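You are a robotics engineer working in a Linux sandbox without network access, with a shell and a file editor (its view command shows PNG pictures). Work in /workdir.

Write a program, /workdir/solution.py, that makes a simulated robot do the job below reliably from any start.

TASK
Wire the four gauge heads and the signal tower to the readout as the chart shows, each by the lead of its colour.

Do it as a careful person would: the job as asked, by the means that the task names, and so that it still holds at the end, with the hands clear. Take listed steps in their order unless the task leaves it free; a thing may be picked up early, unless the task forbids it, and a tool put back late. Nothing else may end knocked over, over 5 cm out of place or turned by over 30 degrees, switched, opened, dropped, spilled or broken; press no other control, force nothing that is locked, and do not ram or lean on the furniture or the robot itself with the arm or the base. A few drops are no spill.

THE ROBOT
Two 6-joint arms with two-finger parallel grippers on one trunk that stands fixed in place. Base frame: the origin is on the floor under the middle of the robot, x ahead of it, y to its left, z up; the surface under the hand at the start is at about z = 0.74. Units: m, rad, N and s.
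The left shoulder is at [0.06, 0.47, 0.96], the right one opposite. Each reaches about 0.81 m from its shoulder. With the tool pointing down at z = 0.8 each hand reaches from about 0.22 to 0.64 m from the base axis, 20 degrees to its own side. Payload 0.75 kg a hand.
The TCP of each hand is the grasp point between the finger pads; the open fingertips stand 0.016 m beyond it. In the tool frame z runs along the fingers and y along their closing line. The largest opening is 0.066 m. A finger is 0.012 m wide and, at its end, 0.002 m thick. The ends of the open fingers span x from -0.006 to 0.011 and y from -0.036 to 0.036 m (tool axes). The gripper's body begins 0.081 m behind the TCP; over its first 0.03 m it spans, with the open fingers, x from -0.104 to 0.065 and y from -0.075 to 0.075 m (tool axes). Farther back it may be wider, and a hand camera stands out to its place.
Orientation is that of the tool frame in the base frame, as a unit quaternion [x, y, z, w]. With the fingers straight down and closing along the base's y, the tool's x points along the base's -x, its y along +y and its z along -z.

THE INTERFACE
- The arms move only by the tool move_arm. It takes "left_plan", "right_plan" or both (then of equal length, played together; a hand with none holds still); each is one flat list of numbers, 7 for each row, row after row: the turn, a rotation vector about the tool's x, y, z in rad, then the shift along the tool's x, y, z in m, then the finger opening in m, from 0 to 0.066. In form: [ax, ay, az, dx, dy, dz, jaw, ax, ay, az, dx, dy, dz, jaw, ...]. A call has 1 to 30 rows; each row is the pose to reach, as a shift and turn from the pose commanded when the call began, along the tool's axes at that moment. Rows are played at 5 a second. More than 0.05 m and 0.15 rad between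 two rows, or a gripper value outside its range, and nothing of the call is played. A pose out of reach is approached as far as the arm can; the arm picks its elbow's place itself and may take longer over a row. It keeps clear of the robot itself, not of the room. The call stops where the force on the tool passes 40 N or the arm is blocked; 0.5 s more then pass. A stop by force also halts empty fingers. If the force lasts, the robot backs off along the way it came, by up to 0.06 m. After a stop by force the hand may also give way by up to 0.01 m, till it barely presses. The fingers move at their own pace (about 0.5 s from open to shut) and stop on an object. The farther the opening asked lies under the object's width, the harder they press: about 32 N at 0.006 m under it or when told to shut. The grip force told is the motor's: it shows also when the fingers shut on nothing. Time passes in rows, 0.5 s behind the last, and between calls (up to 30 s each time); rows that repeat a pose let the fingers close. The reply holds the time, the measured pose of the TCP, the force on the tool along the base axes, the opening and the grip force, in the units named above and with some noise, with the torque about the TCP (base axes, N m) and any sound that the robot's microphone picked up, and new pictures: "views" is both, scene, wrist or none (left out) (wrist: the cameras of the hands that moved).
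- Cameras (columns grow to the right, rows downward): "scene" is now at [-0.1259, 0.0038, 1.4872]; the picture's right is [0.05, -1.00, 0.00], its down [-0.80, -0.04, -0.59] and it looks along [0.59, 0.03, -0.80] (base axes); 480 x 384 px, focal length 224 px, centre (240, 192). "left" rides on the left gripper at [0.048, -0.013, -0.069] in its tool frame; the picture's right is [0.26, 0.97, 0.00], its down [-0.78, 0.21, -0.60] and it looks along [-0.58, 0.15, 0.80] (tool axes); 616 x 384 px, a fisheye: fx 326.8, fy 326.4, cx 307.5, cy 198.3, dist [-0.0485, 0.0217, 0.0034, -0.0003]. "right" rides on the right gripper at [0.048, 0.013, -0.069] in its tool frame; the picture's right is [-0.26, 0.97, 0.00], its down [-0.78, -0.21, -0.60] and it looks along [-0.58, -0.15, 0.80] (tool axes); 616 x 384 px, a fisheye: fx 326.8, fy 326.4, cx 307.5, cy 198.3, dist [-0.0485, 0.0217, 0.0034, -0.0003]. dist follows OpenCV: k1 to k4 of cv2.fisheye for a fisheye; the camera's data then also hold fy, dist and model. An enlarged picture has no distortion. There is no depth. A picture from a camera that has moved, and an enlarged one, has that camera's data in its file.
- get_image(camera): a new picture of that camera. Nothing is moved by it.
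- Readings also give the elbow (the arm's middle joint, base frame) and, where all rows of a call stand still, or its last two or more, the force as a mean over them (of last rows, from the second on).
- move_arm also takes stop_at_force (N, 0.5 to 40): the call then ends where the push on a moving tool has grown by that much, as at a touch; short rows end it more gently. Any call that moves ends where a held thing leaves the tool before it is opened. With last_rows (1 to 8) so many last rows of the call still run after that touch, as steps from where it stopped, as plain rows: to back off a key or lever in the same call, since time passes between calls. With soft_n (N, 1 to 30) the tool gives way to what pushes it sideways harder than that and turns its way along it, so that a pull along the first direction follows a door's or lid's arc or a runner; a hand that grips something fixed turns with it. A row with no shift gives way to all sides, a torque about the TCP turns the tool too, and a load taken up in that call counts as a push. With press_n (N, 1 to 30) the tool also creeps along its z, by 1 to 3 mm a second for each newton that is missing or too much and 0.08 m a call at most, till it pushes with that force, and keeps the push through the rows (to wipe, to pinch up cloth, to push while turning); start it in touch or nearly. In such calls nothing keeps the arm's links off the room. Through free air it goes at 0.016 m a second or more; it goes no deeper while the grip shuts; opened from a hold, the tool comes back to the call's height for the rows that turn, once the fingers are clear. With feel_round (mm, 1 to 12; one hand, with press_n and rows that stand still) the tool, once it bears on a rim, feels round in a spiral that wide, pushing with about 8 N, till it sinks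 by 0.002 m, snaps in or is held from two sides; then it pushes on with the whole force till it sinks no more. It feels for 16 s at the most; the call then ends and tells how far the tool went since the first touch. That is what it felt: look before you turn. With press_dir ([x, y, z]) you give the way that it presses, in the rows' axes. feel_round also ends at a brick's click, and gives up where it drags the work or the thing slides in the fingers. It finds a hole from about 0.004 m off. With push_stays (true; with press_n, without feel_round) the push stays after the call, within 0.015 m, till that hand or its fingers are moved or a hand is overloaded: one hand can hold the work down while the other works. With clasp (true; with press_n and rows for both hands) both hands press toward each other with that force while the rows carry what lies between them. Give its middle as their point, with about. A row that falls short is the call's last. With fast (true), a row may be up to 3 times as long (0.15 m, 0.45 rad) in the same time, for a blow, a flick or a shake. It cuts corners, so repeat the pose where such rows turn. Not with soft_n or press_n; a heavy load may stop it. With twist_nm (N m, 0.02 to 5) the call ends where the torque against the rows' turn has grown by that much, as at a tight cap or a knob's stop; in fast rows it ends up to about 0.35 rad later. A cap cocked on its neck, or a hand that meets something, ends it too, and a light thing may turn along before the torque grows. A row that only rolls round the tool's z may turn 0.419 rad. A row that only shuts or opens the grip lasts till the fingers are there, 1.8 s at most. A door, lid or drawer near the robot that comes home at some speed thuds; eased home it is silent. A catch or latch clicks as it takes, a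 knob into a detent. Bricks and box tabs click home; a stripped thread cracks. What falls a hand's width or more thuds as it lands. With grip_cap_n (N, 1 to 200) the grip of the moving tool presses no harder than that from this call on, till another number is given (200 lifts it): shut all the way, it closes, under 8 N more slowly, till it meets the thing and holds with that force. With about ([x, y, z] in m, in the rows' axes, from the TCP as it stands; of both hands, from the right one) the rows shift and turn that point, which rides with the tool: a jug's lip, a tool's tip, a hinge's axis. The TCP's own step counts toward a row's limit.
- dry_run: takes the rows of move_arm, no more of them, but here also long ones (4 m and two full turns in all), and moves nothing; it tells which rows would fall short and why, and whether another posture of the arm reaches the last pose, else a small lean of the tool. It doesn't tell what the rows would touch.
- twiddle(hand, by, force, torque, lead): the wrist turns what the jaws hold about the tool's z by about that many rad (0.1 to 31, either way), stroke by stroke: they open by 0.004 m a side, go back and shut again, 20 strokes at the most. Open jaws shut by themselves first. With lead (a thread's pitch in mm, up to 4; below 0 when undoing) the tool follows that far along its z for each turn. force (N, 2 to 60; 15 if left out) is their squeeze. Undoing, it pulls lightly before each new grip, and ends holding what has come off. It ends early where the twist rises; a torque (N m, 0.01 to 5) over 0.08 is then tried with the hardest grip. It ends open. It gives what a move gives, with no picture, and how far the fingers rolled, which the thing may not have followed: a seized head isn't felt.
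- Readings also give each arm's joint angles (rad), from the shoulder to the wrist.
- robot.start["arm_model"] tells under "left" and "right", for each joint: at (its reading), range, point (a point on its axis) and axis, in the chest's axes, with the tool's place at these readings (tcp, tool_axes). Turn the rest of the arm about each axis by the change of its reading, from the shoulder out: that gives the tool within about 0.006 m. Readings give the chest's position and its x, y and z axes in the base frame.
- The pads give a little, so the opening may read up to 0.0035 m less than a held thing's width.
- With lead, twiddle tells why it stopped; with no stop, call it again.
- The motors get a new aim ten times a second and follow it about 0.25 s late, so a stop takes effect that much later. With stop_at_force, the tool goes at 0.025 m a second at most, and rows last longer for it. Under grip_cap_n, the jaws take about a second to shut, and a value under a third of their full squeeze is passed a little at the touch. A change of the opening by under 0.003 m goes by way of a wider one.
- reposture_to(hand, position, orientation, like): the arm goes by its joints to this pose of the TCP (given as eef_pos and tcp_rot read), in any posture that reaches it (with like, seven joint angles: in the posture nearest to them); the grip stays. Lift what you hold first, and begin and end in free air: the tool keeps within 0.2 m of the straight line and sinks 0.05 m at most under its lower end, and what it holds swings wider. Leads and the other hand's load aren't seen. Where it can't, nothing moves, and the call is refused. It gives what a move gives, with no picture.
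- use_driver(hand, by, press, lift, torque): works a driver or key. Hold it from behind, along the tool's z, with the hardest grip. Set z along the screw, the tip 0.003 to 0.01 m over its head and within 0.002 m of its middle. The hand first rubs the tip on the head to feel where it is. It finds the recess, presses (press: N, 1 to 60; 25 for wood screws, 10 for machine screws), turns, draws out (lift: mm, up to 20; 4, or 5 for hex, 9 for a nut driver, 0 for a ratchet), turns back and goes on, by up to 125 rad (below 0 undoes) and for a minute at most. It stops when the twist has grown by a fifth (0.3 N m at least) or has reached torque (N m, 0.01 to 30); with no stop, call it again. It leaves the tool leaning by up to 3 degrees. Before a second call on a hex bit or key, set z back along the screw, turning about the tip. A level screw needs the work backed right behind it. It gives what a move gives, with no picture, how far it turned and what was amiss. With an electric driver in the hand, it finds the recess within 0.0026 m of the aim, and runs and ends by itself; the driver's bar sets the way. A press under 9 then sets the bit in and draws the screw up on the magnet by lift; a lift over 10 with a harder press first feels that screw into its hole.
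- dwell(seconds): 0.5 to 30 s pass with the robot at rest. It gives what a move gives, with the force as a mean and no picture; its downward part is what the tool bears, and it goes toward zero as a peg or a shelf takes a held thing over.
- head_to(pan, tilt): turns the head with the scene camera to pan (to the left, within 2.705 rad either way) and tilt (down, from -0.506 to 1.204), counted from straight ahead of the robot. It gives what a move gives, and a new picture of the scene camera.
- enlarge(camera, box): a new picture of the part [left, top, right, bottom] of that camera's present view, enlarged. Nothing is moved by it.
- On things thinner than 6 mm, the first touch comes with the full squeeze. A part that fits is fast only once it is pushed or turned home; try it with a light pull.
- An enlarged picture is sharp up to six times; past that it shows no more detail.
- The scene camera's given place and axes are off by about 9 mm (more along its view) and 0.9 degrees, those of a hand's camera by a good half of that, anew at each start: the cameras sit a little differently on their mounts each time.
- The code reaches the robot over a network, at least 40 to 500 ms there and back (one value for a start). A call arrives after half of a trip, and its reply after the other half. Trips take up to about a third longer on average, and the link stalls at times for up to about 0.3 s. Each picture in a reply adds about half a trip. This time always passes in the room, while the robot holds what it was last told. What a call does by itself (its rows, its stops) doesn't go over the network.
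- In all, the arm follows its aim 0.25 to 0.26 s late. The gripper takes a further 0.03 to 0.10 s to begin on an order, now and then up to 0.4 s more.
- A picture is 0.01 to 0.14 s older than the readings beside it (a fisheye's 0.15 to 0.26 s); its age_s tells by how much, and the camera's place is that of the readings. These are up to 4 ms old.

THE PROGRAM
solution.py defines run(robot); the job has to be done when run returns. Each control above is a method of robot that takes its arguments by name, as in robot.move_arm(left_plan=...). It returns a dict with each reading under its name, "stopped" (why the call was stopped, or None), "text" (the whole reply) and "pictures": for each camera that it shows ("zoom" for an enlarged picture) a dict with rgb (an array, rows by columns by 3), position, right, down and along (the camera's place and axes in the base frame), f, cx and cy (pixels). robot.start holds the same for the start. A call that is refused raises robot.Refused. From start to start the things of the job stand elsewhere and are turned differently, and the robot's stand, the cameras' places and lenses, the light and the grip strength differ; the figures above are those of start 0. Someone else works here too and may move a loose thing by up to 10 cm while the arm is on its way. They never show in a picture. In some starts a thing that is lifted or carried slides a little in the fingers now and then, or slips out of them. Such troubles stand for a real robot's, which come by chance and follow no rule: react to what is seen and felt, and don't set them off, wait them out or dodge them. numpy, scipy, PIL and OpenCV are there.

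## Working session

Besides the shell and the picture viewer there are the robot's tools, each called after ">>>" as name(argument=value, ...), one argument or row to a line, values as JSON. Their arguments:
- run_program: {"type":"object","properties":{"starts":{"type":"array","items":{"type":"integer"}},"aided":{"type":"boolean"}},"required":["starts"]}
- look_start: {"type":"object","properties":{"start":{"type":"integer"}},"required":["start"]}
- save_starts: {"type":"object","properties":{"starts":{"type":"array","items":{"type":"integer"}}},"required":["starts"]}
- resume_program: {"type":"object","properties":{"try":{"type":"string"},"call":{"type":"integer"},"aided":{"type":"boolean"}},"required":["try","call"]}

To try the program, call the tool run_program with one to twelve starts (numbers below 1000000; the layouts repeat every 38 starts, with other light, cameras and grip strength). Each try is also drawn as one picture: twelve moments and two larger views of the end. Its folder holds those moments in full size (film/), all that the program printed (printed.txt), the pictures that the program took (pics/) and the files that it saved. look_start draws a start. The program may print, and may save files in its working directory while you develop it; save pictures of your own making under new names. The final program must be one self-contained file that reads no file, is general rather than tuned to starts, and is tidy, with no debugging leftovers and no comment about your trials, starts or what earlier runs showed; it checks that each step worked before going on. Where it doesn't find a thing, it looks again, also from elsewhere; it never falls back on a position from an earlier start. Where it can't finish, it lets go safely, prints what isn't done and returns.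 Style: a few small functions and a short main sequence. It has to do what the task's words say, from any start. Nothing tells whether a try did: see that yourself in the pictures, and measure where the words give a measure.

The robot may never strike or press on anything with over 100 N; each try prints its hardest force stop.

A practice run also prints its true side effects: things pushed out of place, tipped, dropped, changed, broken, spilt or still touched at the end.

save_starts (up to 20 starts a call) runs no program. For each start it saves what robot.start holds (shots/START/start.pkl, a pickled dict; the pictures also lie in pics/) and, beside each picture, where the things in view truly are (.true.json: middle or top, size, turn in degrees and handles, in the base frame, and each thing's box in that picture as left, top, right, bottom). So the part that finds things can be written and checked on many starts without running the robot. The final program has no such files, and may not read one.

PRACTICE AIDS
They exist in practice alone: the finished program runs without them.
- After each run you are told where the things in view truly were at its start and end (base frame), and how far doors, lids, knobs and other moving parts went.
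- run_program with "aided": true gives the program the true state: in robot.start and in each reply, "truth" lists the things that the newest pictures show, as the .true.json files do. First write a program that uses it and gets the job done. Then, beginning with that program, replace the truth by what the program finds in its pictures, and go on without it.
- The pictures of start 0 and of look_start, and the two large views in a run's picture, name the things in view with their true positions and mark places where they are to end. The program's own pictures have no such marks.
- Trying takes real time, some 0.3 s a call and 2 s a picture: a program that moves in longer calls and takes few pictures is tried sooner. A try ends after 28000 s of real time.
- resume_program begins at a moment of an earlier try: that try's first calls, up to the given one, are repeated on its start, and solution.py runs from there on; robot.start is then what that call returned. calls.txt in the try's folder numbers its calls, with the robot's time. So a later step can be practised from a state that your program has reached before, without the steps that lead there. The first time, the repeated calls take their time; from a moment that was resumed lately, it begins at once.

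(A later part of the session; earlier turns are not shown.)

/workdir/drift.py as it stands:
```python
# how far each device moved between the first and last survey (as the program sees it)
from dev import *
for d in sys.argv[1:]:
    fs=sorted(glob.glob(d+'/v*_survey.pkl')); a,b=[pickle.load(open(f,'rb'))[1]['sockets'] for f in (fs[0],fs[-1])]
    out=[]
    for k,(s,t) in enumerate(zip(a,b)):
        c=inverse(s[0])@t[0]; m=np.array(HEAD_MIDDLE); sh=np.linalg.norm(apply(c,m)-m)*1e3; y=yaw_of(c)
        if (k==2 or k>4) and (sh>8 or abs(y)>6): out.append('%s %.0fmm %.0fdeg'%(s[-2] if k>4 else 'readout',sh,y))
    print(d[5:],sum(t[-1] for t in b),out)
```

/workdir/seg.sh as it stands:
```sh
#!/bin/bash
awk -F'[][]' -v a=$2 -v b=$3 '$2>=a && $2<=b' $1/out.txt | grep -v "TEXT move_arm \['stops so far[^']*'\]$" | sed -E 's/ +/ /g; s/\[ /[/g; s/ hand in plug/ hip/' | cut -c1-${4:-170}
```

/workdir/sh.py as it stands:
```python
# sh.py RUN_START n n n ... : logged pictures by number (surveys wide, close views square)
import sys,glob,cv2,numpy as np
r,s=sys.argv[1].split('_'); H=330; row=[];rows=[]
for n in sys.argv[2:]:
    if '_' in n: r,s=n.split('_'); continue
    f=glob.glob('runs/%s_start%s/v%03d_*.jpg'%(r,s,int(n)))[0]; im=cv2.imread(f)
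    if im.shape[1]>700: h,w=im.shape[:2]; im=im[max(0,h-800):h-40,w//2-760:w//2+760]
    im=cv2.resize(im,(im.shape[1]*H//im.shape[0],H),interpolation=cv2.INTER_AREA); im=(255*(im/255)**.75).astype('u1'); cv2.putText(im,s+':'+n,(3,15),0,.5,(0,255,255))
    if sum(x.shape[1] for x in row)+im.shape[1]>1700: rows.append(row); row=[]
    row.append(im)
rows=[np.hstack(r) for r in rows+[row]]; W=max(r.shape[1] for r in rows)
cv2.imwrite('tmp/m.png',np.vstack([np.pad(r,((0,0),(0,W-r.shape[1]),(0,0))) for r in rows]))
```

>>> run_program(
  starts=[79,140,122,108,110,97,73,49,95,98],
)

```text
start 79: the program ran to its end; ended at 835 s after 443 calls; force stops 0; side effects: none; picture: runs/033_start79/film.png
truly, at the start (base frame, m): blue lead middle [0.266, -0.032, 0.743]; blue plug middle [0.311, 0.097, 0.747], turned -29.0 degrees; blue plug middle [0.35, 0.075, 0.747], turned -28.0 degrees; yellow lead middle [0.443, 0.411, 0.743]; yellow plug middle [0.413, 0.277, 0.747], turned 2.0 degrees; yellow plug middle [0.457, 0.275, 0.747], turned 174.0 degrees; green lead middle [0.298, -0.302, 0.743]; green plug middle [0.264, -0.17, 0.747], turned -180.0 degrees; green plug middle [0.307, -0.166, 0.747], turned 11.0 degrees; red lead middle [0.453, 0.063, 0.743]; red plug middle [0.367, 0.169, 0.747], turned -156.0 degrees; red plug middle [0.406, 0.19, 0.747], turned -158.0 degrees; black lead middle [0.423, -0.264, 0.743]; black plug middle [0.378, -0.136, 0.747], turned -175.0 degrees; black plug middle [0.421, -0.128, 0.747], turned 16.0 degrees; bore head middle [0.549, 0.269, 0.797], turned -92.0 degrees
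truly, at the end (base frame, m): blue lead middle [0.434, 0.265, 0.756]; blue plug middle [0.546, 0.424, 0.771], turned -80.0 degrees; blue plug middle [0.54, 0.112, 0.77], turned -103.0 degrees; yellow lead middle [0.461, 0.286, 0.753]; yellow plug middle [0.491, 0.271, 0.77], turned -92.0 degrees; yellow plug middle [0.545, 0.158, 0.77], turned -87.0 degrees; green lead middle [0.396, -0.075, 0.756]; green plug middle [0.529, 0.02, 0.77], turned 85.0 degrees; green plug middle [0.472, -0.135, 0.77], turned 88.0 degrees; red lead middle [0.447, -0.072, 0.764]; red plug middle [0.536, 0.066, 0.77], turned -97.0 degrees; red plug middle [0.479, -0.229, 0.771], turned 83.0 degrees; black lead middle [0.493, -0.195, 0.775]; black plug middle [0.525, -0.026, 0.77], turned -93.0 degrees; thickness head middle [0.602, 0.437, 0.815], turned -77.0 degrees; bore head middle [0.549, 0.269, 0.797], turned -92.0 degrees
Looking again: the fingers missed the red cable.

start 140: the program ran to its end; ended at 1003 s after 700 calls; force stops 0; side effects: none; picture: runs/033_start140/film.png
truly, at the start (base frame, m): blue lead middle [0.376, 0.072, 0.749]; blue plug middle [0.277, 0.163, 0.747], turned -145.0 degrees; blue plug middle [0.312, 0.189, 0.747], turned 40.0 degrees; yellow lead middle [0.417, 0.335, 0.743]; yellow plug middle [0.401, 0.199, 0.747], turned 7.0 degrees; yellow plug middle [0.444, 0.201, 0.747], turned 179.0 degrees; green lead middle [0.306, -0.344, 0.743]; green plug middle [0.27, -0.213, 0.747], turned -179.0 degrees; green plug middle [0.314, -0.208, 0.747], turned 12.0 degrees; red lead middle [0.373, -0.057, 0.743]; red plug middle [0.394, 0.078, 0.747], turned 157.0 degrees; red plug middle [0.435, 0.064, 0.747], turned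 147.0 degrees; black lead middle [0.42, -0.337, 0.743]; black plug middle [0.39, -0.204, 0.747], turned 178.0 degrees; black plug middle [0.434, -0.202, 0.747], turned 9.0 degrees; bore head middle [0.542, 0.24, 0.797], turned -73.0 degrees
truly, at the end (base frame, m): blue lead middle [0.39, 0.212, 0.788]; blue plug middle [0.48, 0.368, 0.771], turned -79.0 degrees; blue plug middle [0.517, 0.065, 0.769], turned 63.0 degrees; yellow lead middle [0.389, 0.188, 0.769]; yellow plug middle [0.526, 0.11, 0.77], turned -99.0 degrees; yellow plug middle [0.486, 0.224, 0.77], turned 105.0 degrees; green lead middle [0.369, -0.137, 0.756]; green plug middle [0.5, -0.026, 0.77], turned -100.0 degrees; green plug middle [0.472, -0.191, 0.77], turned 25.0 degrees; red lead middle [0.427, -0.139, 0.77]; red plug middle [0.509, 0.019, 0.77], turned 79.0 degrees; red plug middle [0.467, -0.307, 0.77], turned 71.0 degrees; black lead middle [0.467, -0.196, 0.755]; black plug middle [0.491, -0.071, 0.77], turned 53.0 degrees; thickness head middle [0.537, 0.383, 0.815], turned -75.0 degrees; flatness head middle [0.52, -0.332, 0.81], turned -115.0 degrees
Looking again: the black plug did not click.
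Looking again: the right arm fell short (out of reach).
Looking again: the right arm fell short (out of reach).
Looking again: the yellow plug cannot be pushed in as it is held.

start 122: the program ran to its end; ended at 1105 s after 666 calls; force stops 0; side effects: none; picture: runs/033_start122/film.png
truly, at the start (base frame, m): blue lead middle [0.272, -0.139, 0.743]; blue plug middle [0.272, -0.003, 0.747], turned 166.0 degrees; blue plug middle [0.315, -0.01, 0.747], turned 2.0 degrees; yellow lead middle [0.349, 0.224, 0.743]; yellow plug middle [0.404, 0.099, 0.747], turned 38.0 degrees; yellow plug middle [0.441, 0.122, 0.747], turned -150.0 degrees; green lead middle [0.328, -0.4, 0.743]; green plug middle [0.309, -0.266, 0.747], turned 179.0 degrees; green plug middle [0.351, -0.266, 0.747], turned 6.0 degrees; red lead middle [0.423, -0.123, 0.743]; red plug middle [0.43, 0.013, 0.747], turned 162.0 degrees; red plug middle [0.473, 0.004, 0.747], turned 161.0 degrees; black lead middle [0.401, -0.449, 0.743]; black plug middle [0.388, -0.313, 0.747], turned 138.0 degrees; black plug middle [0.433, -0.317, 0.747], turned 2.0 degrees; flatness head middle [0.5, -0.403, 0.81], turned -89.0 degrees
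truly, at the end (base frame, m): blue lead middle [0.464, 0.1, 0.758]; blue plug middle [0.524, -0.044, 0.77], turned 96.0 degrees; blue plug middle [0.614, 0.225, 0.77], turned 100.0 degrees; yellow lead middle [0.402, 0.079, 0.751]; yellow plug middle [0.493, 0.101, 0.769], turned -75.0 degrees; yellow plug middle [0.525, 0.002, 0.769], turned 93.0 degrees; green lead middle [0.419, -0.263, 0.765]; green plug middle [0.522, -0.136, 0.77], turned 93.0 degrees; green plug middle [0.473, -0.288, 0.77], turned 89.0 degrees; red lead middle [0.432, -0.247, 0.765]; red plug middle [0.524, -0.091, 0.77], turned 95.0 degrees; red plug middle [0.464, -0.388, 0.77], turned 125.0 degrees; black lead middle [0.444, -0.341, 0.76]; black plug middle [0.522, -0.182, 0.77], turned -91.0 degrees; flatness head middle [0.523, -0.386, 0.81], turned -88.0 degrees; finger cot jar middle [0.315, 0.785, 0.769], turned -90.0 degrees
Looking again: the fingers do not hold the red plug.
Looking again: out of the left arm's reach.
Looking again: the blue plug cannot be pushed in as it is held.

start 108: the program ran to its end; ended at 763 s after 537 calls; force stops 1, the hardest at 40 N; side effects: none; picture: runs/033_start108/film.png
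truly, at the start (base frame, m): blue lead middle [0.313, -0.054, 0.743]; blue plug middle [0.288, 0.08, 0.747], turned 177.0 degrees; blue plug middle [0.332, 0.081, 0.747], turned 12.0 degrees; yellow lead middle [0.426, 0.386, 0.743]; yellow plug middle [0.368, 0.263, 0.747], turned -11.0 degrees; yellow plug middle [0.41, 0.251, 0.747], turned 161.0 degrees; green lead middle [0.262, -0.337, 0.742]; green plug middle [0.313, -0.211, 0.747], turned -31.0 degrees; green plug middle [0.35, -0.233, 0.747], turned -31.0 degrees; red lead middle [0.404, 0.043, 0.743]; red plug middle [0.447, 0.172, 0.747], turned 146.0 degrees; red plug middle [0.486, 0.151, 0.747], turned 145.0 degrees; black lead middle [0.392, -0.283, 0.743]; black plug middle [0.384, -0.144, 0.747], turned 159.0 degrees; black plug middle [0.425, -0.159, 0.747], turned -16.0 degrees; runout head middle [0.514, -0.136, 0.787], turned -105.0 degrees
truly, at the end (base frame, m): blue lead middle [0.466, 0.26, 0.758]; blue plug middle [0.614, 0.405, 0.771], turned -64.0 degrees; blue plug middle [0.53, 0.112, 0.77], turned -97.0 degrees; yellow lead middle [0.388, 0.209, 0.751]; yellow plug middle [0.53, 0.157, 0.77], turned -82.0 degrees; yellow plug middle [0.508, 0.258, 0.77], turned -77.0 degrees; green lead middle [0.386, -0.009, 0.754]; green plug middle [0.458, -0.115, 0.77], turned -110.0 degrees; green plug middle [0.531, 0.019, 0.77], turned 91.0 degrees; red lead middle [0.439, -0.092, 0.764]; red plug middle [0.531, -0.253, 0.77], turned -91.0 degrees; red plug middle [0.532, 0.065, 0.77], turned 87.0 degrees; black lead middle [0.407, -0.148, 0.761]; black plug middle [0.533, -0.027, 0.77], turned 89.0 degrees; black plug middle [0.491, -0.284, 0.769], turned 32.0 degrees; signal tower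 middle [0.528, -0.331, 0.814], turned -141.0 degrees
Looking again: the right arm fell short (stopped in row 12 (right hand): the force on the tool passed its limit at 40 N (the readings are from after the stop); the commanded pose is now the measured one).
Looking again: the red plug did not find its socket.

start 110: the program ran to its end; ended at 1129 s after 794 calls; force stops 0; side effects: none; picture: runs/033_start110/film.png
truly, at the start (base frame, m): blue lead middle [0.376, -0.039, 0.743]; blue plug middle [0.313, 0.082, 0.747], turned -170.0 degrees; blue plug middle [0.355, 0.096, 0.747], turned 42.0 degrees; yellow lead middle [0.489, 0.405, 0.743]; yellow plug middle [0.421, 0.287, 0.747], turned -16.0 degrees; yellow plug middle [0.462, 0.272, 0.747], turned 157.0 degrees; green lead middle [0.361, -0.27, 0.744]; green plug middle [0.272, -0.167, 0.747], turned 32.0 degrees; green plug middle [0.308, -0.145, 0.747], turned 29.0 degrees; red lead middle [0.464, 0.077, 0.743]; red plug middle [0.375, 0.181, 0.747], turned -155.0 degrees; red plug middle [0.413, 0.203, 0.747], turned -156.0 degrees; black lead middle [0.401, -0.232, 0.743]; black plug middle [0.406, -0.095, 0.747], turned 168.0 degrees; black plug middle [0.448, -0.105, 0.747], turned 153.0 degrees; runout head middle [0.573, -0.135, 0.787], turned -84.0 degrees
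truly, at the end (base frame, m): blue lead middle [0.561, 0.289, 0.796]; blue plug middle [0.528, 0.107, 0.77], turned -84.0 degrees; yellow lead middle [0.383, 0.201, 0.753]; yellow plug middle [0.52, 0.152, 0.77], turned 102.0 degrees; yellow plug middle [0.503, 0.293, 0.77], turned 96.0 degrees; green lead middle [0.428, -0.101, 0.756]; green plug middle [0.544, 0.015, 0.77], turned 101.0 degrees; green plug middle [0.516, -0.14, 0.77], turned -157.0 degrees; red lead middle [0.472, -0.103, 0.763]; red plug middle [0.536, 0.061, 0.77], turned -77.0 degrees; red plug middle [0.524, -0.259, 0.77], turned 101.0 degrees; black lead middle [0.474, -0.218, 0.757]; black plug middle [0.527, -0.351, 0.77], turned -95.0 degrees; black plug middle [0.55, -0.03, 0.77], turned 100.0 degrees; signal tower middle [0.585, -0.349, 0.814], turned -88.0 degrees; bore head middle [0.56, 0.299, 0.797], turned -85.0 degrees
Looking again: the blue plug cannot be pushed in as it is held.
Looking again: the socket for the blue plug is not where it was.
Looking again: the fingers missed the blue cable.
Looking again: the fingers missed the blue cable.
Looking again: the blue plug does not lie as it seemed to.
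Looking again: the blue plug does not lie as it seemed to.
Looking again: the blue plug does not lie as it seemed to.
Looking again: the blue plug does not lie as it seemed to.
Looking again: the fingers missed the blue cable.
Looking again: the blue plug does not lie as it seemed to.

start 97: the program ran to its end; ended at 871 s after 522 calls; force stops 0; side effects: none; picture: runs/033_start97/film.png
truly, at the start (base frame, m): blue lead middle [0.334, -0.123, 0.743]; blue plug middle [0.288, -0.002, 0.747], turned -158.0 degrees; blue plug middle [0.328, 0.016, 0.747], turned 27.0 degrees; yellow lead middle [0.372, 0.287, 0.743]; yellow plug middle [0.381, 0.151, 0.747], turned 18.0 degrees; yellow plug middle [0.424, 0.161, 0.747], turned -170.0 degrees; green lead middle [0.3, -0.403, 0.743]; green plug middle [0.285, -0.267, 0.747], turned 172.0 degrees; green plug middle [0.329, -0.27, 0.747], turned 3.0 degrees; red lead middle [0.455, -0.081, 0.743]; red plug middle [0.38, 0.033, 0.747], turned -166.0 degrees; red plug middle [0.42, 0.051, 0.747], turned -164.0 degrees; black lead middle [0.489, -0.312, 0.743]; black plug middle [0.42, -0.195, 0.747], turned -161.0 degrees; black plug middle [0.46, -0.179, 0.747], turned -167.0 degrees; gauge readout middle [0.583, -0.042, 0.8], turned -90.0 degrees
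truly, at the end (base frame, m): blue lead middle [0.371, 0.147, 0.756]; blue plug middle [0.441, 0.306, 0.77], turned 131.0 degrees; blue plug middle [0.51, 0.003, 0.77], turned -131.0 degrees; yellow lead middle [0.364, 0.121, 0.752]; yellow plug middle [0.51, 0.049, 0.77], turned 86.0 degrees; yellow plug middle [0.474, 0.189, 0.77], turned 71.0 degrees; green lead middle [0.42, -0.213, 0.756]; green plug middle [0.511, -0.089, 0.77], turned -90.0 degrees; green plug middle [0.538, -0.233, 0.77], turned -133.0 degrees; red lead middle [0.433, -0.2, 0.761]; red plug middle [0.511, -0.043, 0.77], turned -95.0 degrees; red plug middle [0.469, -0.37, 0.77], turned 85.0 degrees; black lead middle [0.476, -0.261, 0.756]; black plug middle [0.51, -0.135, 0.77], turned -91.0 degrees; flatness head middle [0.526, -0.381, 0.81], turned -101.0 degrees; thickness head middle [0.499, 0.299, 0.815], turned -97.0 degrees

start 73: the program ran to its end; ended at 939 s after 578 calls; force stops 0; side effects: none; picture: runs/033_start73/film.png
truly, at the start (base frame, m): blue lead middle [0.384, -0.103, 0.743]; blue plug middle [0.301, 0.005, 0.747], turned -159.0 degrees; blue plug middle [0.34, 0.026, 0.747], turned 49.0 degrees; yellow lead middle [0.361, 0.387, 0.743]; yellow plug middle [0.397, 0.255, 0.747], turned 29.0 degrees; yellow plug middle [0.436, 0.273, 0.747], turned -159.0 degrees; green lead middle [0.358, -0.385, 0.743]; green plug middle [0.3, -0.261, 0.747], turned -169.0 degrees; green plug middle [0.342, -0.249, 0.747], turned 19.0 degrees; red lead middle [0.481, -0.007, 0.743]; red plug middle [0.439, 0.115, 0.747], turned -163.0 degrees; red plug middle [0.48, 0.13, 0.747], turned -166.0 degrees; black lead middle [0.32, -0.287, 0.747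]; black plug middle [0.318, -0.155, 0.747], turned 169.0 degrees; black plug middle [0.362, -0.159, 0.747], turned -4.0 degrees; gauge readout middle [0.581, 0.021, 0.8], turned -89.0 degrees
truly, at the end (base frame, m): blue lead middle [0.366, 0.202, 0.757]; blue plug middle [0.436, 0.37, 0.771], turned -103.0 degrees; blue plug middle [0.507, 0.065, 0.77], turned 95.0 degrees; yellow lead middle [0.365, 0.158, 0.752]; yellow plug middle [0.506, 0.111, 0.77], turned -85.0 degrees; yellow plug middle [0.488, 0.225, 0.77], turned 89.0 degrees; green lead middle [0.392, -0.124, 0.758]; green plug middle [0.475, -0.183, 0.77], turned -100.0 degrees; green plug middle [0.509, -0.027, 0.77], turned 96.0 degrees; red lead middle [0.431, -0.135, 0.763]; red plug middle [0.507, 0.019, 0.77], turned 90.0 degrees; red plug middle [0.496, -0.298, 0.77], turned -101.0 degrees; black lead middle [0.391, -0.229, 0.764]; black plug middle [0.509, -0.073, 0.77], turned 67.0 degrees; black plug middle [0.478, -0.399, 0.77], turned 83.0 degrees; thickness head middle [0.494, 0.372, 0.815], turned -88.0 degrees
Looking again: the fingers do not hold the yellow plug.
Looking again: the left arm fell short (stopped in row 14 (left hand): the held thing left the tool; the commanded pose is now the measured one).
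Looking again: the left arm fell short (stopped in row 9 (left hand): the held thing left the tool; the commanded pose is now the measured one).

start 49: the program ran to its end; ended at 984 s after 598 calls; force stops 0; side effects: none; picture: runs/033_start49/film.png
truly, at the start (base frame, m): blue lead middle [0.41, 0.091, 0.743]; blue plug middle [0.345, 0.21, 0.747], turned -165.0 degrees; blue plug middle [0.386, 0.225, 0.747], turned 31.0 degrees; yellow lead middle [0.51, 0.511, 0.743]; yellow plug middle [0.455, 0.386, 0.747], turned -9.0 degrees; yellow plug middle [0.497, 0.375, 0.747], turned 163.0 degrees; green lead middle [0.44, -0.261, 0.744]; green plug middle [0.369, -0.157, 0.747], turned 23.0 degrees; green plug middle [0.399, -0.122, 0.747], turned 20.0 degrees; red lead middle [0.51, 0.139, 0.743]; red plug middle [0.472, 0.269, 0.747], turned -179.0 degrees; red plug middle [0.516, 0.274, 0.747], turned 180.0 degrees; black lead middle [0.475, -0.248, 0.745]; black plug middle [0.456, -0.115, 0.747], turned 173.0 degrees; black plug middle [0.504, -0.114, 0.747], turned 178.0 degrees; runout head middle [0.618, -0.082, 0.787], turned -102.0 degrees
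truly, at the end (base frame, m): blue lead middle [0.493, 0.333, 0.762]; blue plug middle [0.554, 0.165, 0.77], turned 92.0 degrees; blue plug middle [0.593, 0.476, 0.769], turned 45.0 degrees; yellow lead middle [0.448, 0.272, 0.753]; yellow plug middle [0.558, 0.211, 0.77], turned -89.0 degrees; yellow plug middle [0.6, 0.303, 0.77], turned 86.0 degrees; green lead middle [0.469, -0.06, 0.758]; green plug middle [0.546, 0.073, 0.77], turned 91.0 degrees; green plug middle [0.562, -0.07, 0.77], turned 77.0 degrees; red lead middle [0.49, -0.044, 0.764]; red plug middle [0.55, 0.119, 0.77], turned -92.0 degrees; red plug middle [0.561, -0.197, 0.771], turned -97.0 degrees; black lead middle [0.518, -0.146, 0.753]; black plug middle [0.543, 0.027, 0.77], turned 84.0 degrees
Looking again: the black plug did not click.
Looking again: the black plug did not click.
Looking again: the fingers do not hold the yellow plug.

start 95: the program ran to its end; ended at 921 s after 528 calls; force stops 0; side effects: none; picture: runs/033_start95/film.png
truly, at the start (base frame, m): blue lead middle [0.302, -0.028, 0.743]; blue plug middle [0.294, 0.108, 0.747], turned 169.0 degrees; blue plug middle [0.338, 0.103, 0.747], turned 5.0 degrees; yellow lead middle [0.478, 0.371, 0.743]; yellow plug middle [0.397, 0.261, 0.747], turned -21.0 degrees; yellow plug middle [0.436, 0.241, 0.747], turned 150.0 degrees; green lead middle [0.331, -0.341, 0.743]; green plug middle [0.305, -0.208, 0.747], turned 177.0 degrees; green plug middle [0.349, -0.206, 0.747], turned 7.0 degrees; red lead middle [0.409, -0.031, 0.743]; red plug middle [0.387, 0.103, 0.747], turned 175.0 degrees; red plug middle [0.431, 0.103, 0.747], turned 173.0 degrees; black lead middle [0.455, -0.3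, 0.743]; black plug middle [0.443, -0.172, 0.747], turned -174.0 degrees; black plug middle [0.486, -0.165, 0.747], turned 11.0 degrees; gauge readout middle [0.555, 0.007, 0.8], turned -91.0 degrees
truly, at the end (base frame, m): blue lead middle [0.373, 0.176, 0.756]; blue plug middle [0.502, 0.307, 0.77], turned -95.0 degrees; blue plug middle [0.483, 0.055, 0.77], turned -106.0 degrees; yellow lead middle [0.363, 0.208, 0.751]; yellow plug middle [0.484, 0.1, 0.77], turned -87.0 degrees; yellow plug middle [0.466, 0.223, 0.771], turned 76.0 degrees; green lead middle [0.398, -0.167, 0.757]; green plug middle [0.48, -0.038, 0.77], turned -91.0 degrees; green plug middle [0.52, -0.197, 0.77], turned -112.0 degrees; red lead middle [0.422, -0.144, 0.763]; red plug middle [0.482, 0.008, 0.77], turned -101.0 degrees; red plug middle [0.5, -0.291, 0.769], turned 83.0 degrees; black lead middle [0.451, -0.248, 0.756]; black plug middle [0.481, -0.084, 0.77], turned 90.0 degrees; thickness head middle [0.558, 0.325, 0.815], turned -72.0 degrees; flatness head middle [0.558, -0.29, 0.81], turned -89.0 degrees

start 98: the program ran to its end; ended at 684 s after 494 calls; force stops 0; side effects: none; picture: runs/033_start98/film.png
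truly, at the start (base frame, m): blue lead middle [0.256, -0.135, 0.743]; blue plug middle [0.231, -0.013, 0.747], turned -178.0 degrees; blue plug middle [0.275, -0.01, 0.747], turned 9.0 degrees; yellow lead middle [0.404, 0.345, 0.743]; yellow plug middle [0.392, 0.209, 0.747], turned 10.0 degrees; yellow plug middle [0.435, 0.212, 0.747], turned -178.0 degrees; green lead middle [0.292, -0.368, 0.743]; green plug middle [0.258, -0.236, 0.747], turned 170.0 degrees; green plug middle [0.302, -0.232, 0.747], turned 14.0 degrees; red lead middle [0.386, -0.104, 0.743]; red plug middle [0.382, 0.011, 0.747], turned -162.0 degrees; red plug middle [0.423, 0.026, 0.747], turned -167.0 degrees; black lead middle [0.381, -0.343, 0.743]; black plug middle [0.342, -0.212, 0.747], turned 14.0 degrees; black plug middle [0.386, -0.206, 0.747], turned -175.0 degrees; gauge readout middle [0.53, -0.027, 0.8], turned -83.0 degrees
truly, at the end (base frame, m): blue lead middle [0.341, 0.155, 0.755]; blue plug middle [0.438, 0.333, 0.77], turned -67.0 degrees; blue plug middle [0.452, 0.01, 0.77], turned -88.0 degrees; yellow lead middle [0.329, 0.135, 0.751]; yellow plug middle [0.446, 0.056, 0.77], turned -81.0 degrees; yellow plug middle [0.47, 0.195, 0.77], turned -92.0 degrees; green lead middle [0.318, -0.149, 0.752]; green plug middle [0.463, -0.081, 0.77], turned -35.0 degrees; green plug middle [0.43, -0.236, 0.77], turned 86.0 degrees; red lead middle [0.409, -0.234, 0.771]; red plug middle [0.457, -0.036, 0.77], turned 103.0 degrees; red plug middle [0.452, -0.355, 0.77], turned 91.0 degrees; black lead middle [0.424, -0.309, 0.754]; black plug middle [0.468, -0.127, 0.77], turned -84.0 degrees; thickness head middle [0.491, 0.357, 0.815], turned -66.0 degrees; flatness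 head middle [0.51, -0.355, 0.81], turned -90.0 degrees
```

```bash
cd /workdir; cat fin.py; python3 drift.py runs/033_*; for d in runs/033_*; do echo $d $(grep SURVEY $d/out.txt | tail -1 | cut -d' ' -f3-7) $(grep HEADS $d/out.txt | tail -1| sed 's/ 770.0//g; s/ r0.0 t-0.0//g'); done; python3 fin.py runs/033_*
```

```text
# montage of the last survey of each run
import cv2,numpy as np,sys,glob
ims=[]
for d in sys.argv[1:]:
    i=cv2.imread(sorted(glob.glob(d+'/v*_survey.jpg'))[-1]); i=i[-620:-20,130:-130]; i=cv2.resize(i,(900,300),interpolation=cv2.INTER_AREA)
    cv2.putText(i,d[5:],(5,294),0,0.6,(255,255,255),2); ims.append(i)
if len(ims)%2: ims.append(ims[0]*0)
cv2.imwrite('tmp/m.png',np.vstack([np.hstack(ims[k:k+2]) for k in range(0,len(ims),2)]))
033_start108 10 []
033_start110 10 []
033_start122 10 ['blue 23mm -17deg', 'red 28mm 1deg', 'black 41mm 23deg']
033_start140 10 ['black 33mm -5deg', 'red 42mm -23deg']
033_start49 10 ['black 32mm 3deg']
033_start73 10 ['black 11mm -4deg']
033_start79 10 ['black 7mm -9deg', 'red 28mm -15deg']
033_start95 10 ['blue 42mm 1deg', 'red 23mm -1deg', 'black 43mm 22deg']
033_start97 10 ['red 34mm -8deg']
033_start98 10 ['blue 29mm -14deg', 'black 40mm 22deg']
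runs/033_start108 v138_survey.jpg done 10 plugs 0
runs/033_start110 v132_survey.jpg done 10 plugs 0
runs/033_start122 v122_survey.jpg done 10 plugs 0 [666] HEADS blue (629.3 235.0 770.2 y9.8) 0.69; red (488.0 -381.3 770.4 y2.7) 0.66; black (605.7 -448.7 773.1 y13.4) 0.97;
runs/033_start140 v139_survey.jpg done 10 plugs 0 [700] HEADS black (652.4 -306.4 771.4 y-37.4) 0.76; red (475.0 -311.7 770.1 y-25.1) 0.98;
runs/033_start49 v129_survey.jpg done 10 plugs 0 [598] HEADS black (684.5 -280.4 769.2 y4.3) 0.73;
runs/033_start73 v125_survey.jpg done 10 plugs 0 [578] HEADS black (490.7 -399.1 y-8.0) 0.26;
runs/033_start79 v103_survey.jpg done 10 plugs 0 [443] HEADS black (640.1 -241.1 771.4 y28.5) 0.35; red (489.7 -231.0 769.5 y-15.0) 0.65;
runs/033_start95 v097_survey.jpg done 10 plugs 0 [528] HEADS blue (515.8 308.5 769.9 y17.2) 0.99; red (511.3 -294.5 769.9 y0.9) 0.54; black (631.9 -360.4 769.4 y4.7) 1.01;
runs/033_start97 v102_survey.jpg done 10 plugs 0 [522] HEADS red (478.4 -377.0 770.4 y-11.1) 0.77;
runs/033_start98 v097_survey.jpg done 10 plugs 0 [494] HEADS blue (444.5 342.5 769.4 y24.2) 0.67; black (582.4 -416.6 770.5 y27.4) 0.94;
```

View /workdir/tmp/m.png

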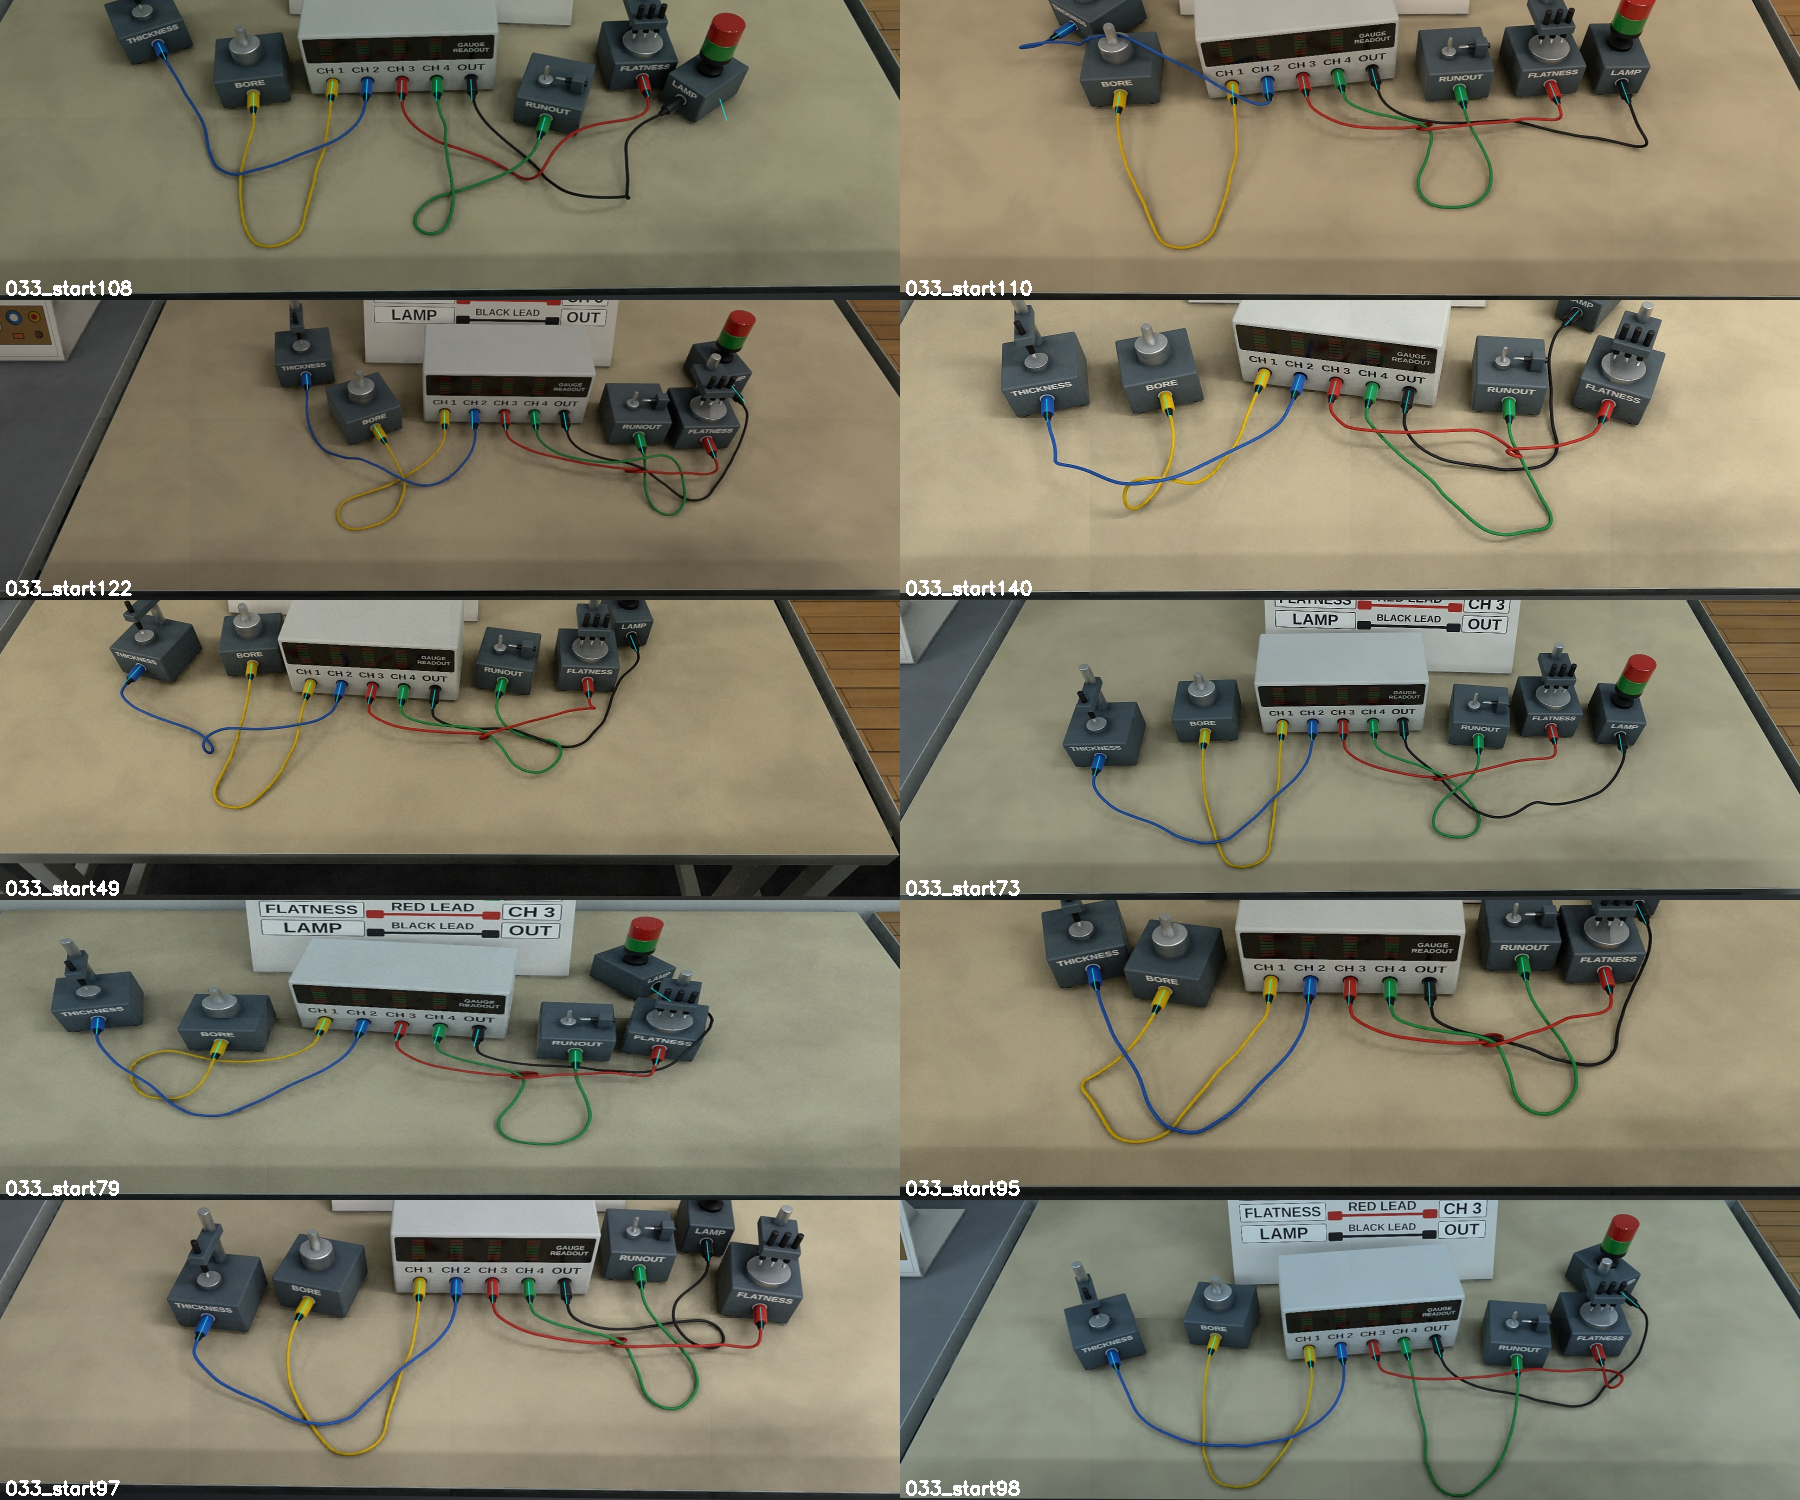

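```bash
cd /workdir && cat > mv2.sh <<'EOF'
#!/bin/bash
grep "MOVE\|PRINT\|HOME\|SHOVE\|SURVEY\|CAUGHT\|pop\|ENTER False" runs/${1/_/_start}/out.txt | awk -F'[][]' -v a=${2:-0} -v b=${3:-9999} '$2>=a && $2<=b' | sed -E 's/grip \([^)]* y(-?[0-9]+)\.0 r-?0.0 t(-?[0-9]+)\.0\)/g\1,\2/; s/ (747.3|770.0) / /g; s/ t-?0\.0\)/)/g; s/ r-?0\.0\)/)/g; s/([0-9]{2})\.[0-9]([ )])/\1\2/g; s/SURVEY (v[0-9]+).*/\1/; s/PRINT Looking again: the//; s/ +/ /g; s/\[[0-9]+\] ENTER False.*/x/; s/\[[0-9]+\] MOVE//' | cut -c1-150 | sed -z -E 's/(v[0-9]+|x)\n/\1 /g'
EOF
chmod +x mv2.sh; grep SOCKETS runs/033_start108/out.txt | grep -o "'tower.*"; ./mv2.sh 033_108 0 400
```

```text
'tower', '(493.6 -349.1 770.0 y-1.4 r0.0 t-0.0)')]
[63] v002  right black (385 -135 y70) g-0,23 connect (543 -30 y0.7) costs 0.8 0.0 0.0 tangle 0.00
[82] HOME black 1 right (0.3 -0.5 -0.4 y-0.4 r-0.1 t-0.2) True 1 [-13.9, -8.4, 3.4]
[95] v011  right black (432 -149 y70 r-16) g-0,15 connect (493 -349 y-1.8) costs 2.1 0.8 0.4 tangle 0.00
[114] HOME black 2 right (0.7 -0.3 -0.4 y-0.3 r0.1 t0.1) True 1 [-11.9, -0.8, 3.7]
[127] v020  right green (316 -203 y59 r8.0) g-0,23 connect (467 -128 y-15) costs 0.8 0.1 0.0 tangle 0.00
[147] HOME green 2 right (-0.0 -1.4 -0.7 y0.7 r-0.2 t-0.1) True 2 [-11.0, -0.6, 2.2]
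[160] v029  right green (354 -226 y58 r8.0) g-0,23 connect (542 15 y0.7 r16) costs 5.1 0.1 0.2 tangle 0.29
[172] right arm fell short (stopped in row 12 (right hand): the force on the tool passed its limit at 40 N (the readings are from after the stop); the
[187] v033  right green (331 -257 742 y53 r8.0) g-0,23 tug (313 -345 y53) costs 5.3 0.1 0.0 tangle 0.40
[207] v034  right green (351 -317 y25 r-16) g-0,23 connect (542 15 y0.7 r16) costs 3.8 0.4 0.2 tangle 0.01
[226] HOME green 1 right (0.3 -0.7 -1.1 y0.3 r16 t-0.7) True 1 [-12.9, -6.4, 4.0]
[239] v043  left red (490 158 y62 r-8.0) g-0,23 connect (542 61 y0.7) costs 0.9 0.1 0.0 tangle 0.02
[259] HOME red 1 left (1.1 -0.7 -0.7 y-0.1 r0.7) True 2 [-14.0, 3.7, 0.4]
[272] v052  left red (451 179 y61) g-0,23 hand_over (430 60 y30) costs 4.6 0.0 0.0 tangle 0.02
[297] v056  right red (433 57 y9.1) g-0,23 connect (538 -259 y3.5) costs 1.7 0.0 0.0 tangle 0.03
x x x x x x [354] red plug did not find its socket.
[368] v090  right red (445 55 y14) g-0,23 connect (538 -258 y2.3) costs 4.1 0.0 0.0 tangle 0.06
[393] HOME red 2 right (0.9 0.6 0.5 y-0.6 r0.5 t0.3) True 4 [-16.9, -0.8, 4.3]
```

```bash
cd /workdir && ./seg.sh runs/033_start108 160 176 150; python3 sh.py 033_108 20 29 31 32 33 63 56 90 97
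```

```text
[160] SURVEY v029_survey.jpg done 3 plugs 7 t 450
[160] MOVE right green (354.9 -226.7 747.3 y58.0 r8.0 t-0.0) grip (-20.0 0.0 -4.4 y-0.0 r0.0 t23.0) connect (542.6 15.5 770.0 y0.7 r16.0 t-0.0) costs 
[161] go r 18 (349.1 -246.6 787.6 y58.0 r8.0 t23.0) err [1.4 2.5 0.6] F [1.0, -0.3, 0.7] 0.0276 
[162] go r 1 (347.3 -245.5 772.7 y58.0 r8.0 t23.0) err [0.8 3. 0.6] F [1.0, 0.3, 1.2] 0.0276 
[163] plug v030_green.jpg (354.9 -222.0 745.8 y58.3 r-0.0 t1.3) d (4.0 2.5 -1.5 y0.4 r-0.0 t1.3) f 0.74 hip (-20.4 -5.0 27.9 y-0.4 r7.9 t21.9)
[164] go r 1 (345.9 -240.2 758.9 y58.5 r8.0 t24.3) err [0.9 1.4 0.2] F [1.0, 1.3, 1.7] 0.0276 
[165] plug v031_green.jpg (358.7 -222.8 746.4 y47.9 r0.2 t0.5) d (1.3 -3.7 0.5 y-10.4 r-0.1 t-0.8) f 0.73 hip (-19.8 -1.8 12.8 y10.8 r7.8 t24.0)
[166] go r 2 (345.9 -238.2 751.7 y48.0 r8.2 t23.5) err [2.4 0.5 1.3] F [1.2, 0.2, 1.6] 0.0276 
[167] go r 1 (345.3 -237.7 746.3 y48.0 r8.2 t23.5) err [2.4 0.4 2.6] F [1.2, -0.3, 3.6] 0.0277 
[168] go r 1 (345.0 -237.3 742.6 y48.0 r8.2 t23.5) err [2.8 -0.1 5.4] F [-2.0, -3.6, 12.3] 0.0277 
[170] go r 2 (348.9 -241.3 781.4 y48.0 r8.2 t23.5) err [-1.7 1.3 -2.1] F [1.1, 0.7, -0.5] 0.0143 
[171] plug v032_green.jpg (359.4 -227.3 780.0 y47.8 r8.3 t-0.1) d (-2.3 -0.4 -3.8 y-0.1 r-0.0 t-0.5) f 0.69 hip (-17.7 0.4 -0.8 y0.1 r-0.0 t23.5)
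[172] TEXT move_arm ['stopped in row 12 (right hand): the force on the tool passed its limit at 40 N (the readings are from after the stop); the comma
[172] PRINT Looking again: the right arm fell short (stopped in row 12 (right hand): the force on the tool passed its limit at 40 N (the readings are 
[173] go r 19 (343.8 -243.3 745.0 y58.0 r8.0 t23.0) err [7.3 6.8 5.8] F [-0.8, -0.8, 6.0] 0.0137 
[174] go r 1 (351.1 -236.4 750.7 y58.2 r7.4 t25.1) err [2.5 3. 1.6] F [-0.1, 0.2, -0.6] 0.0137 
[176] go r 2 (349.3 -247.3 784.3 y58.5 r7.3 t26.7) err [3.1 5.1 2.9] F [1.6, 2.2, -2.5] 0.0296 
```

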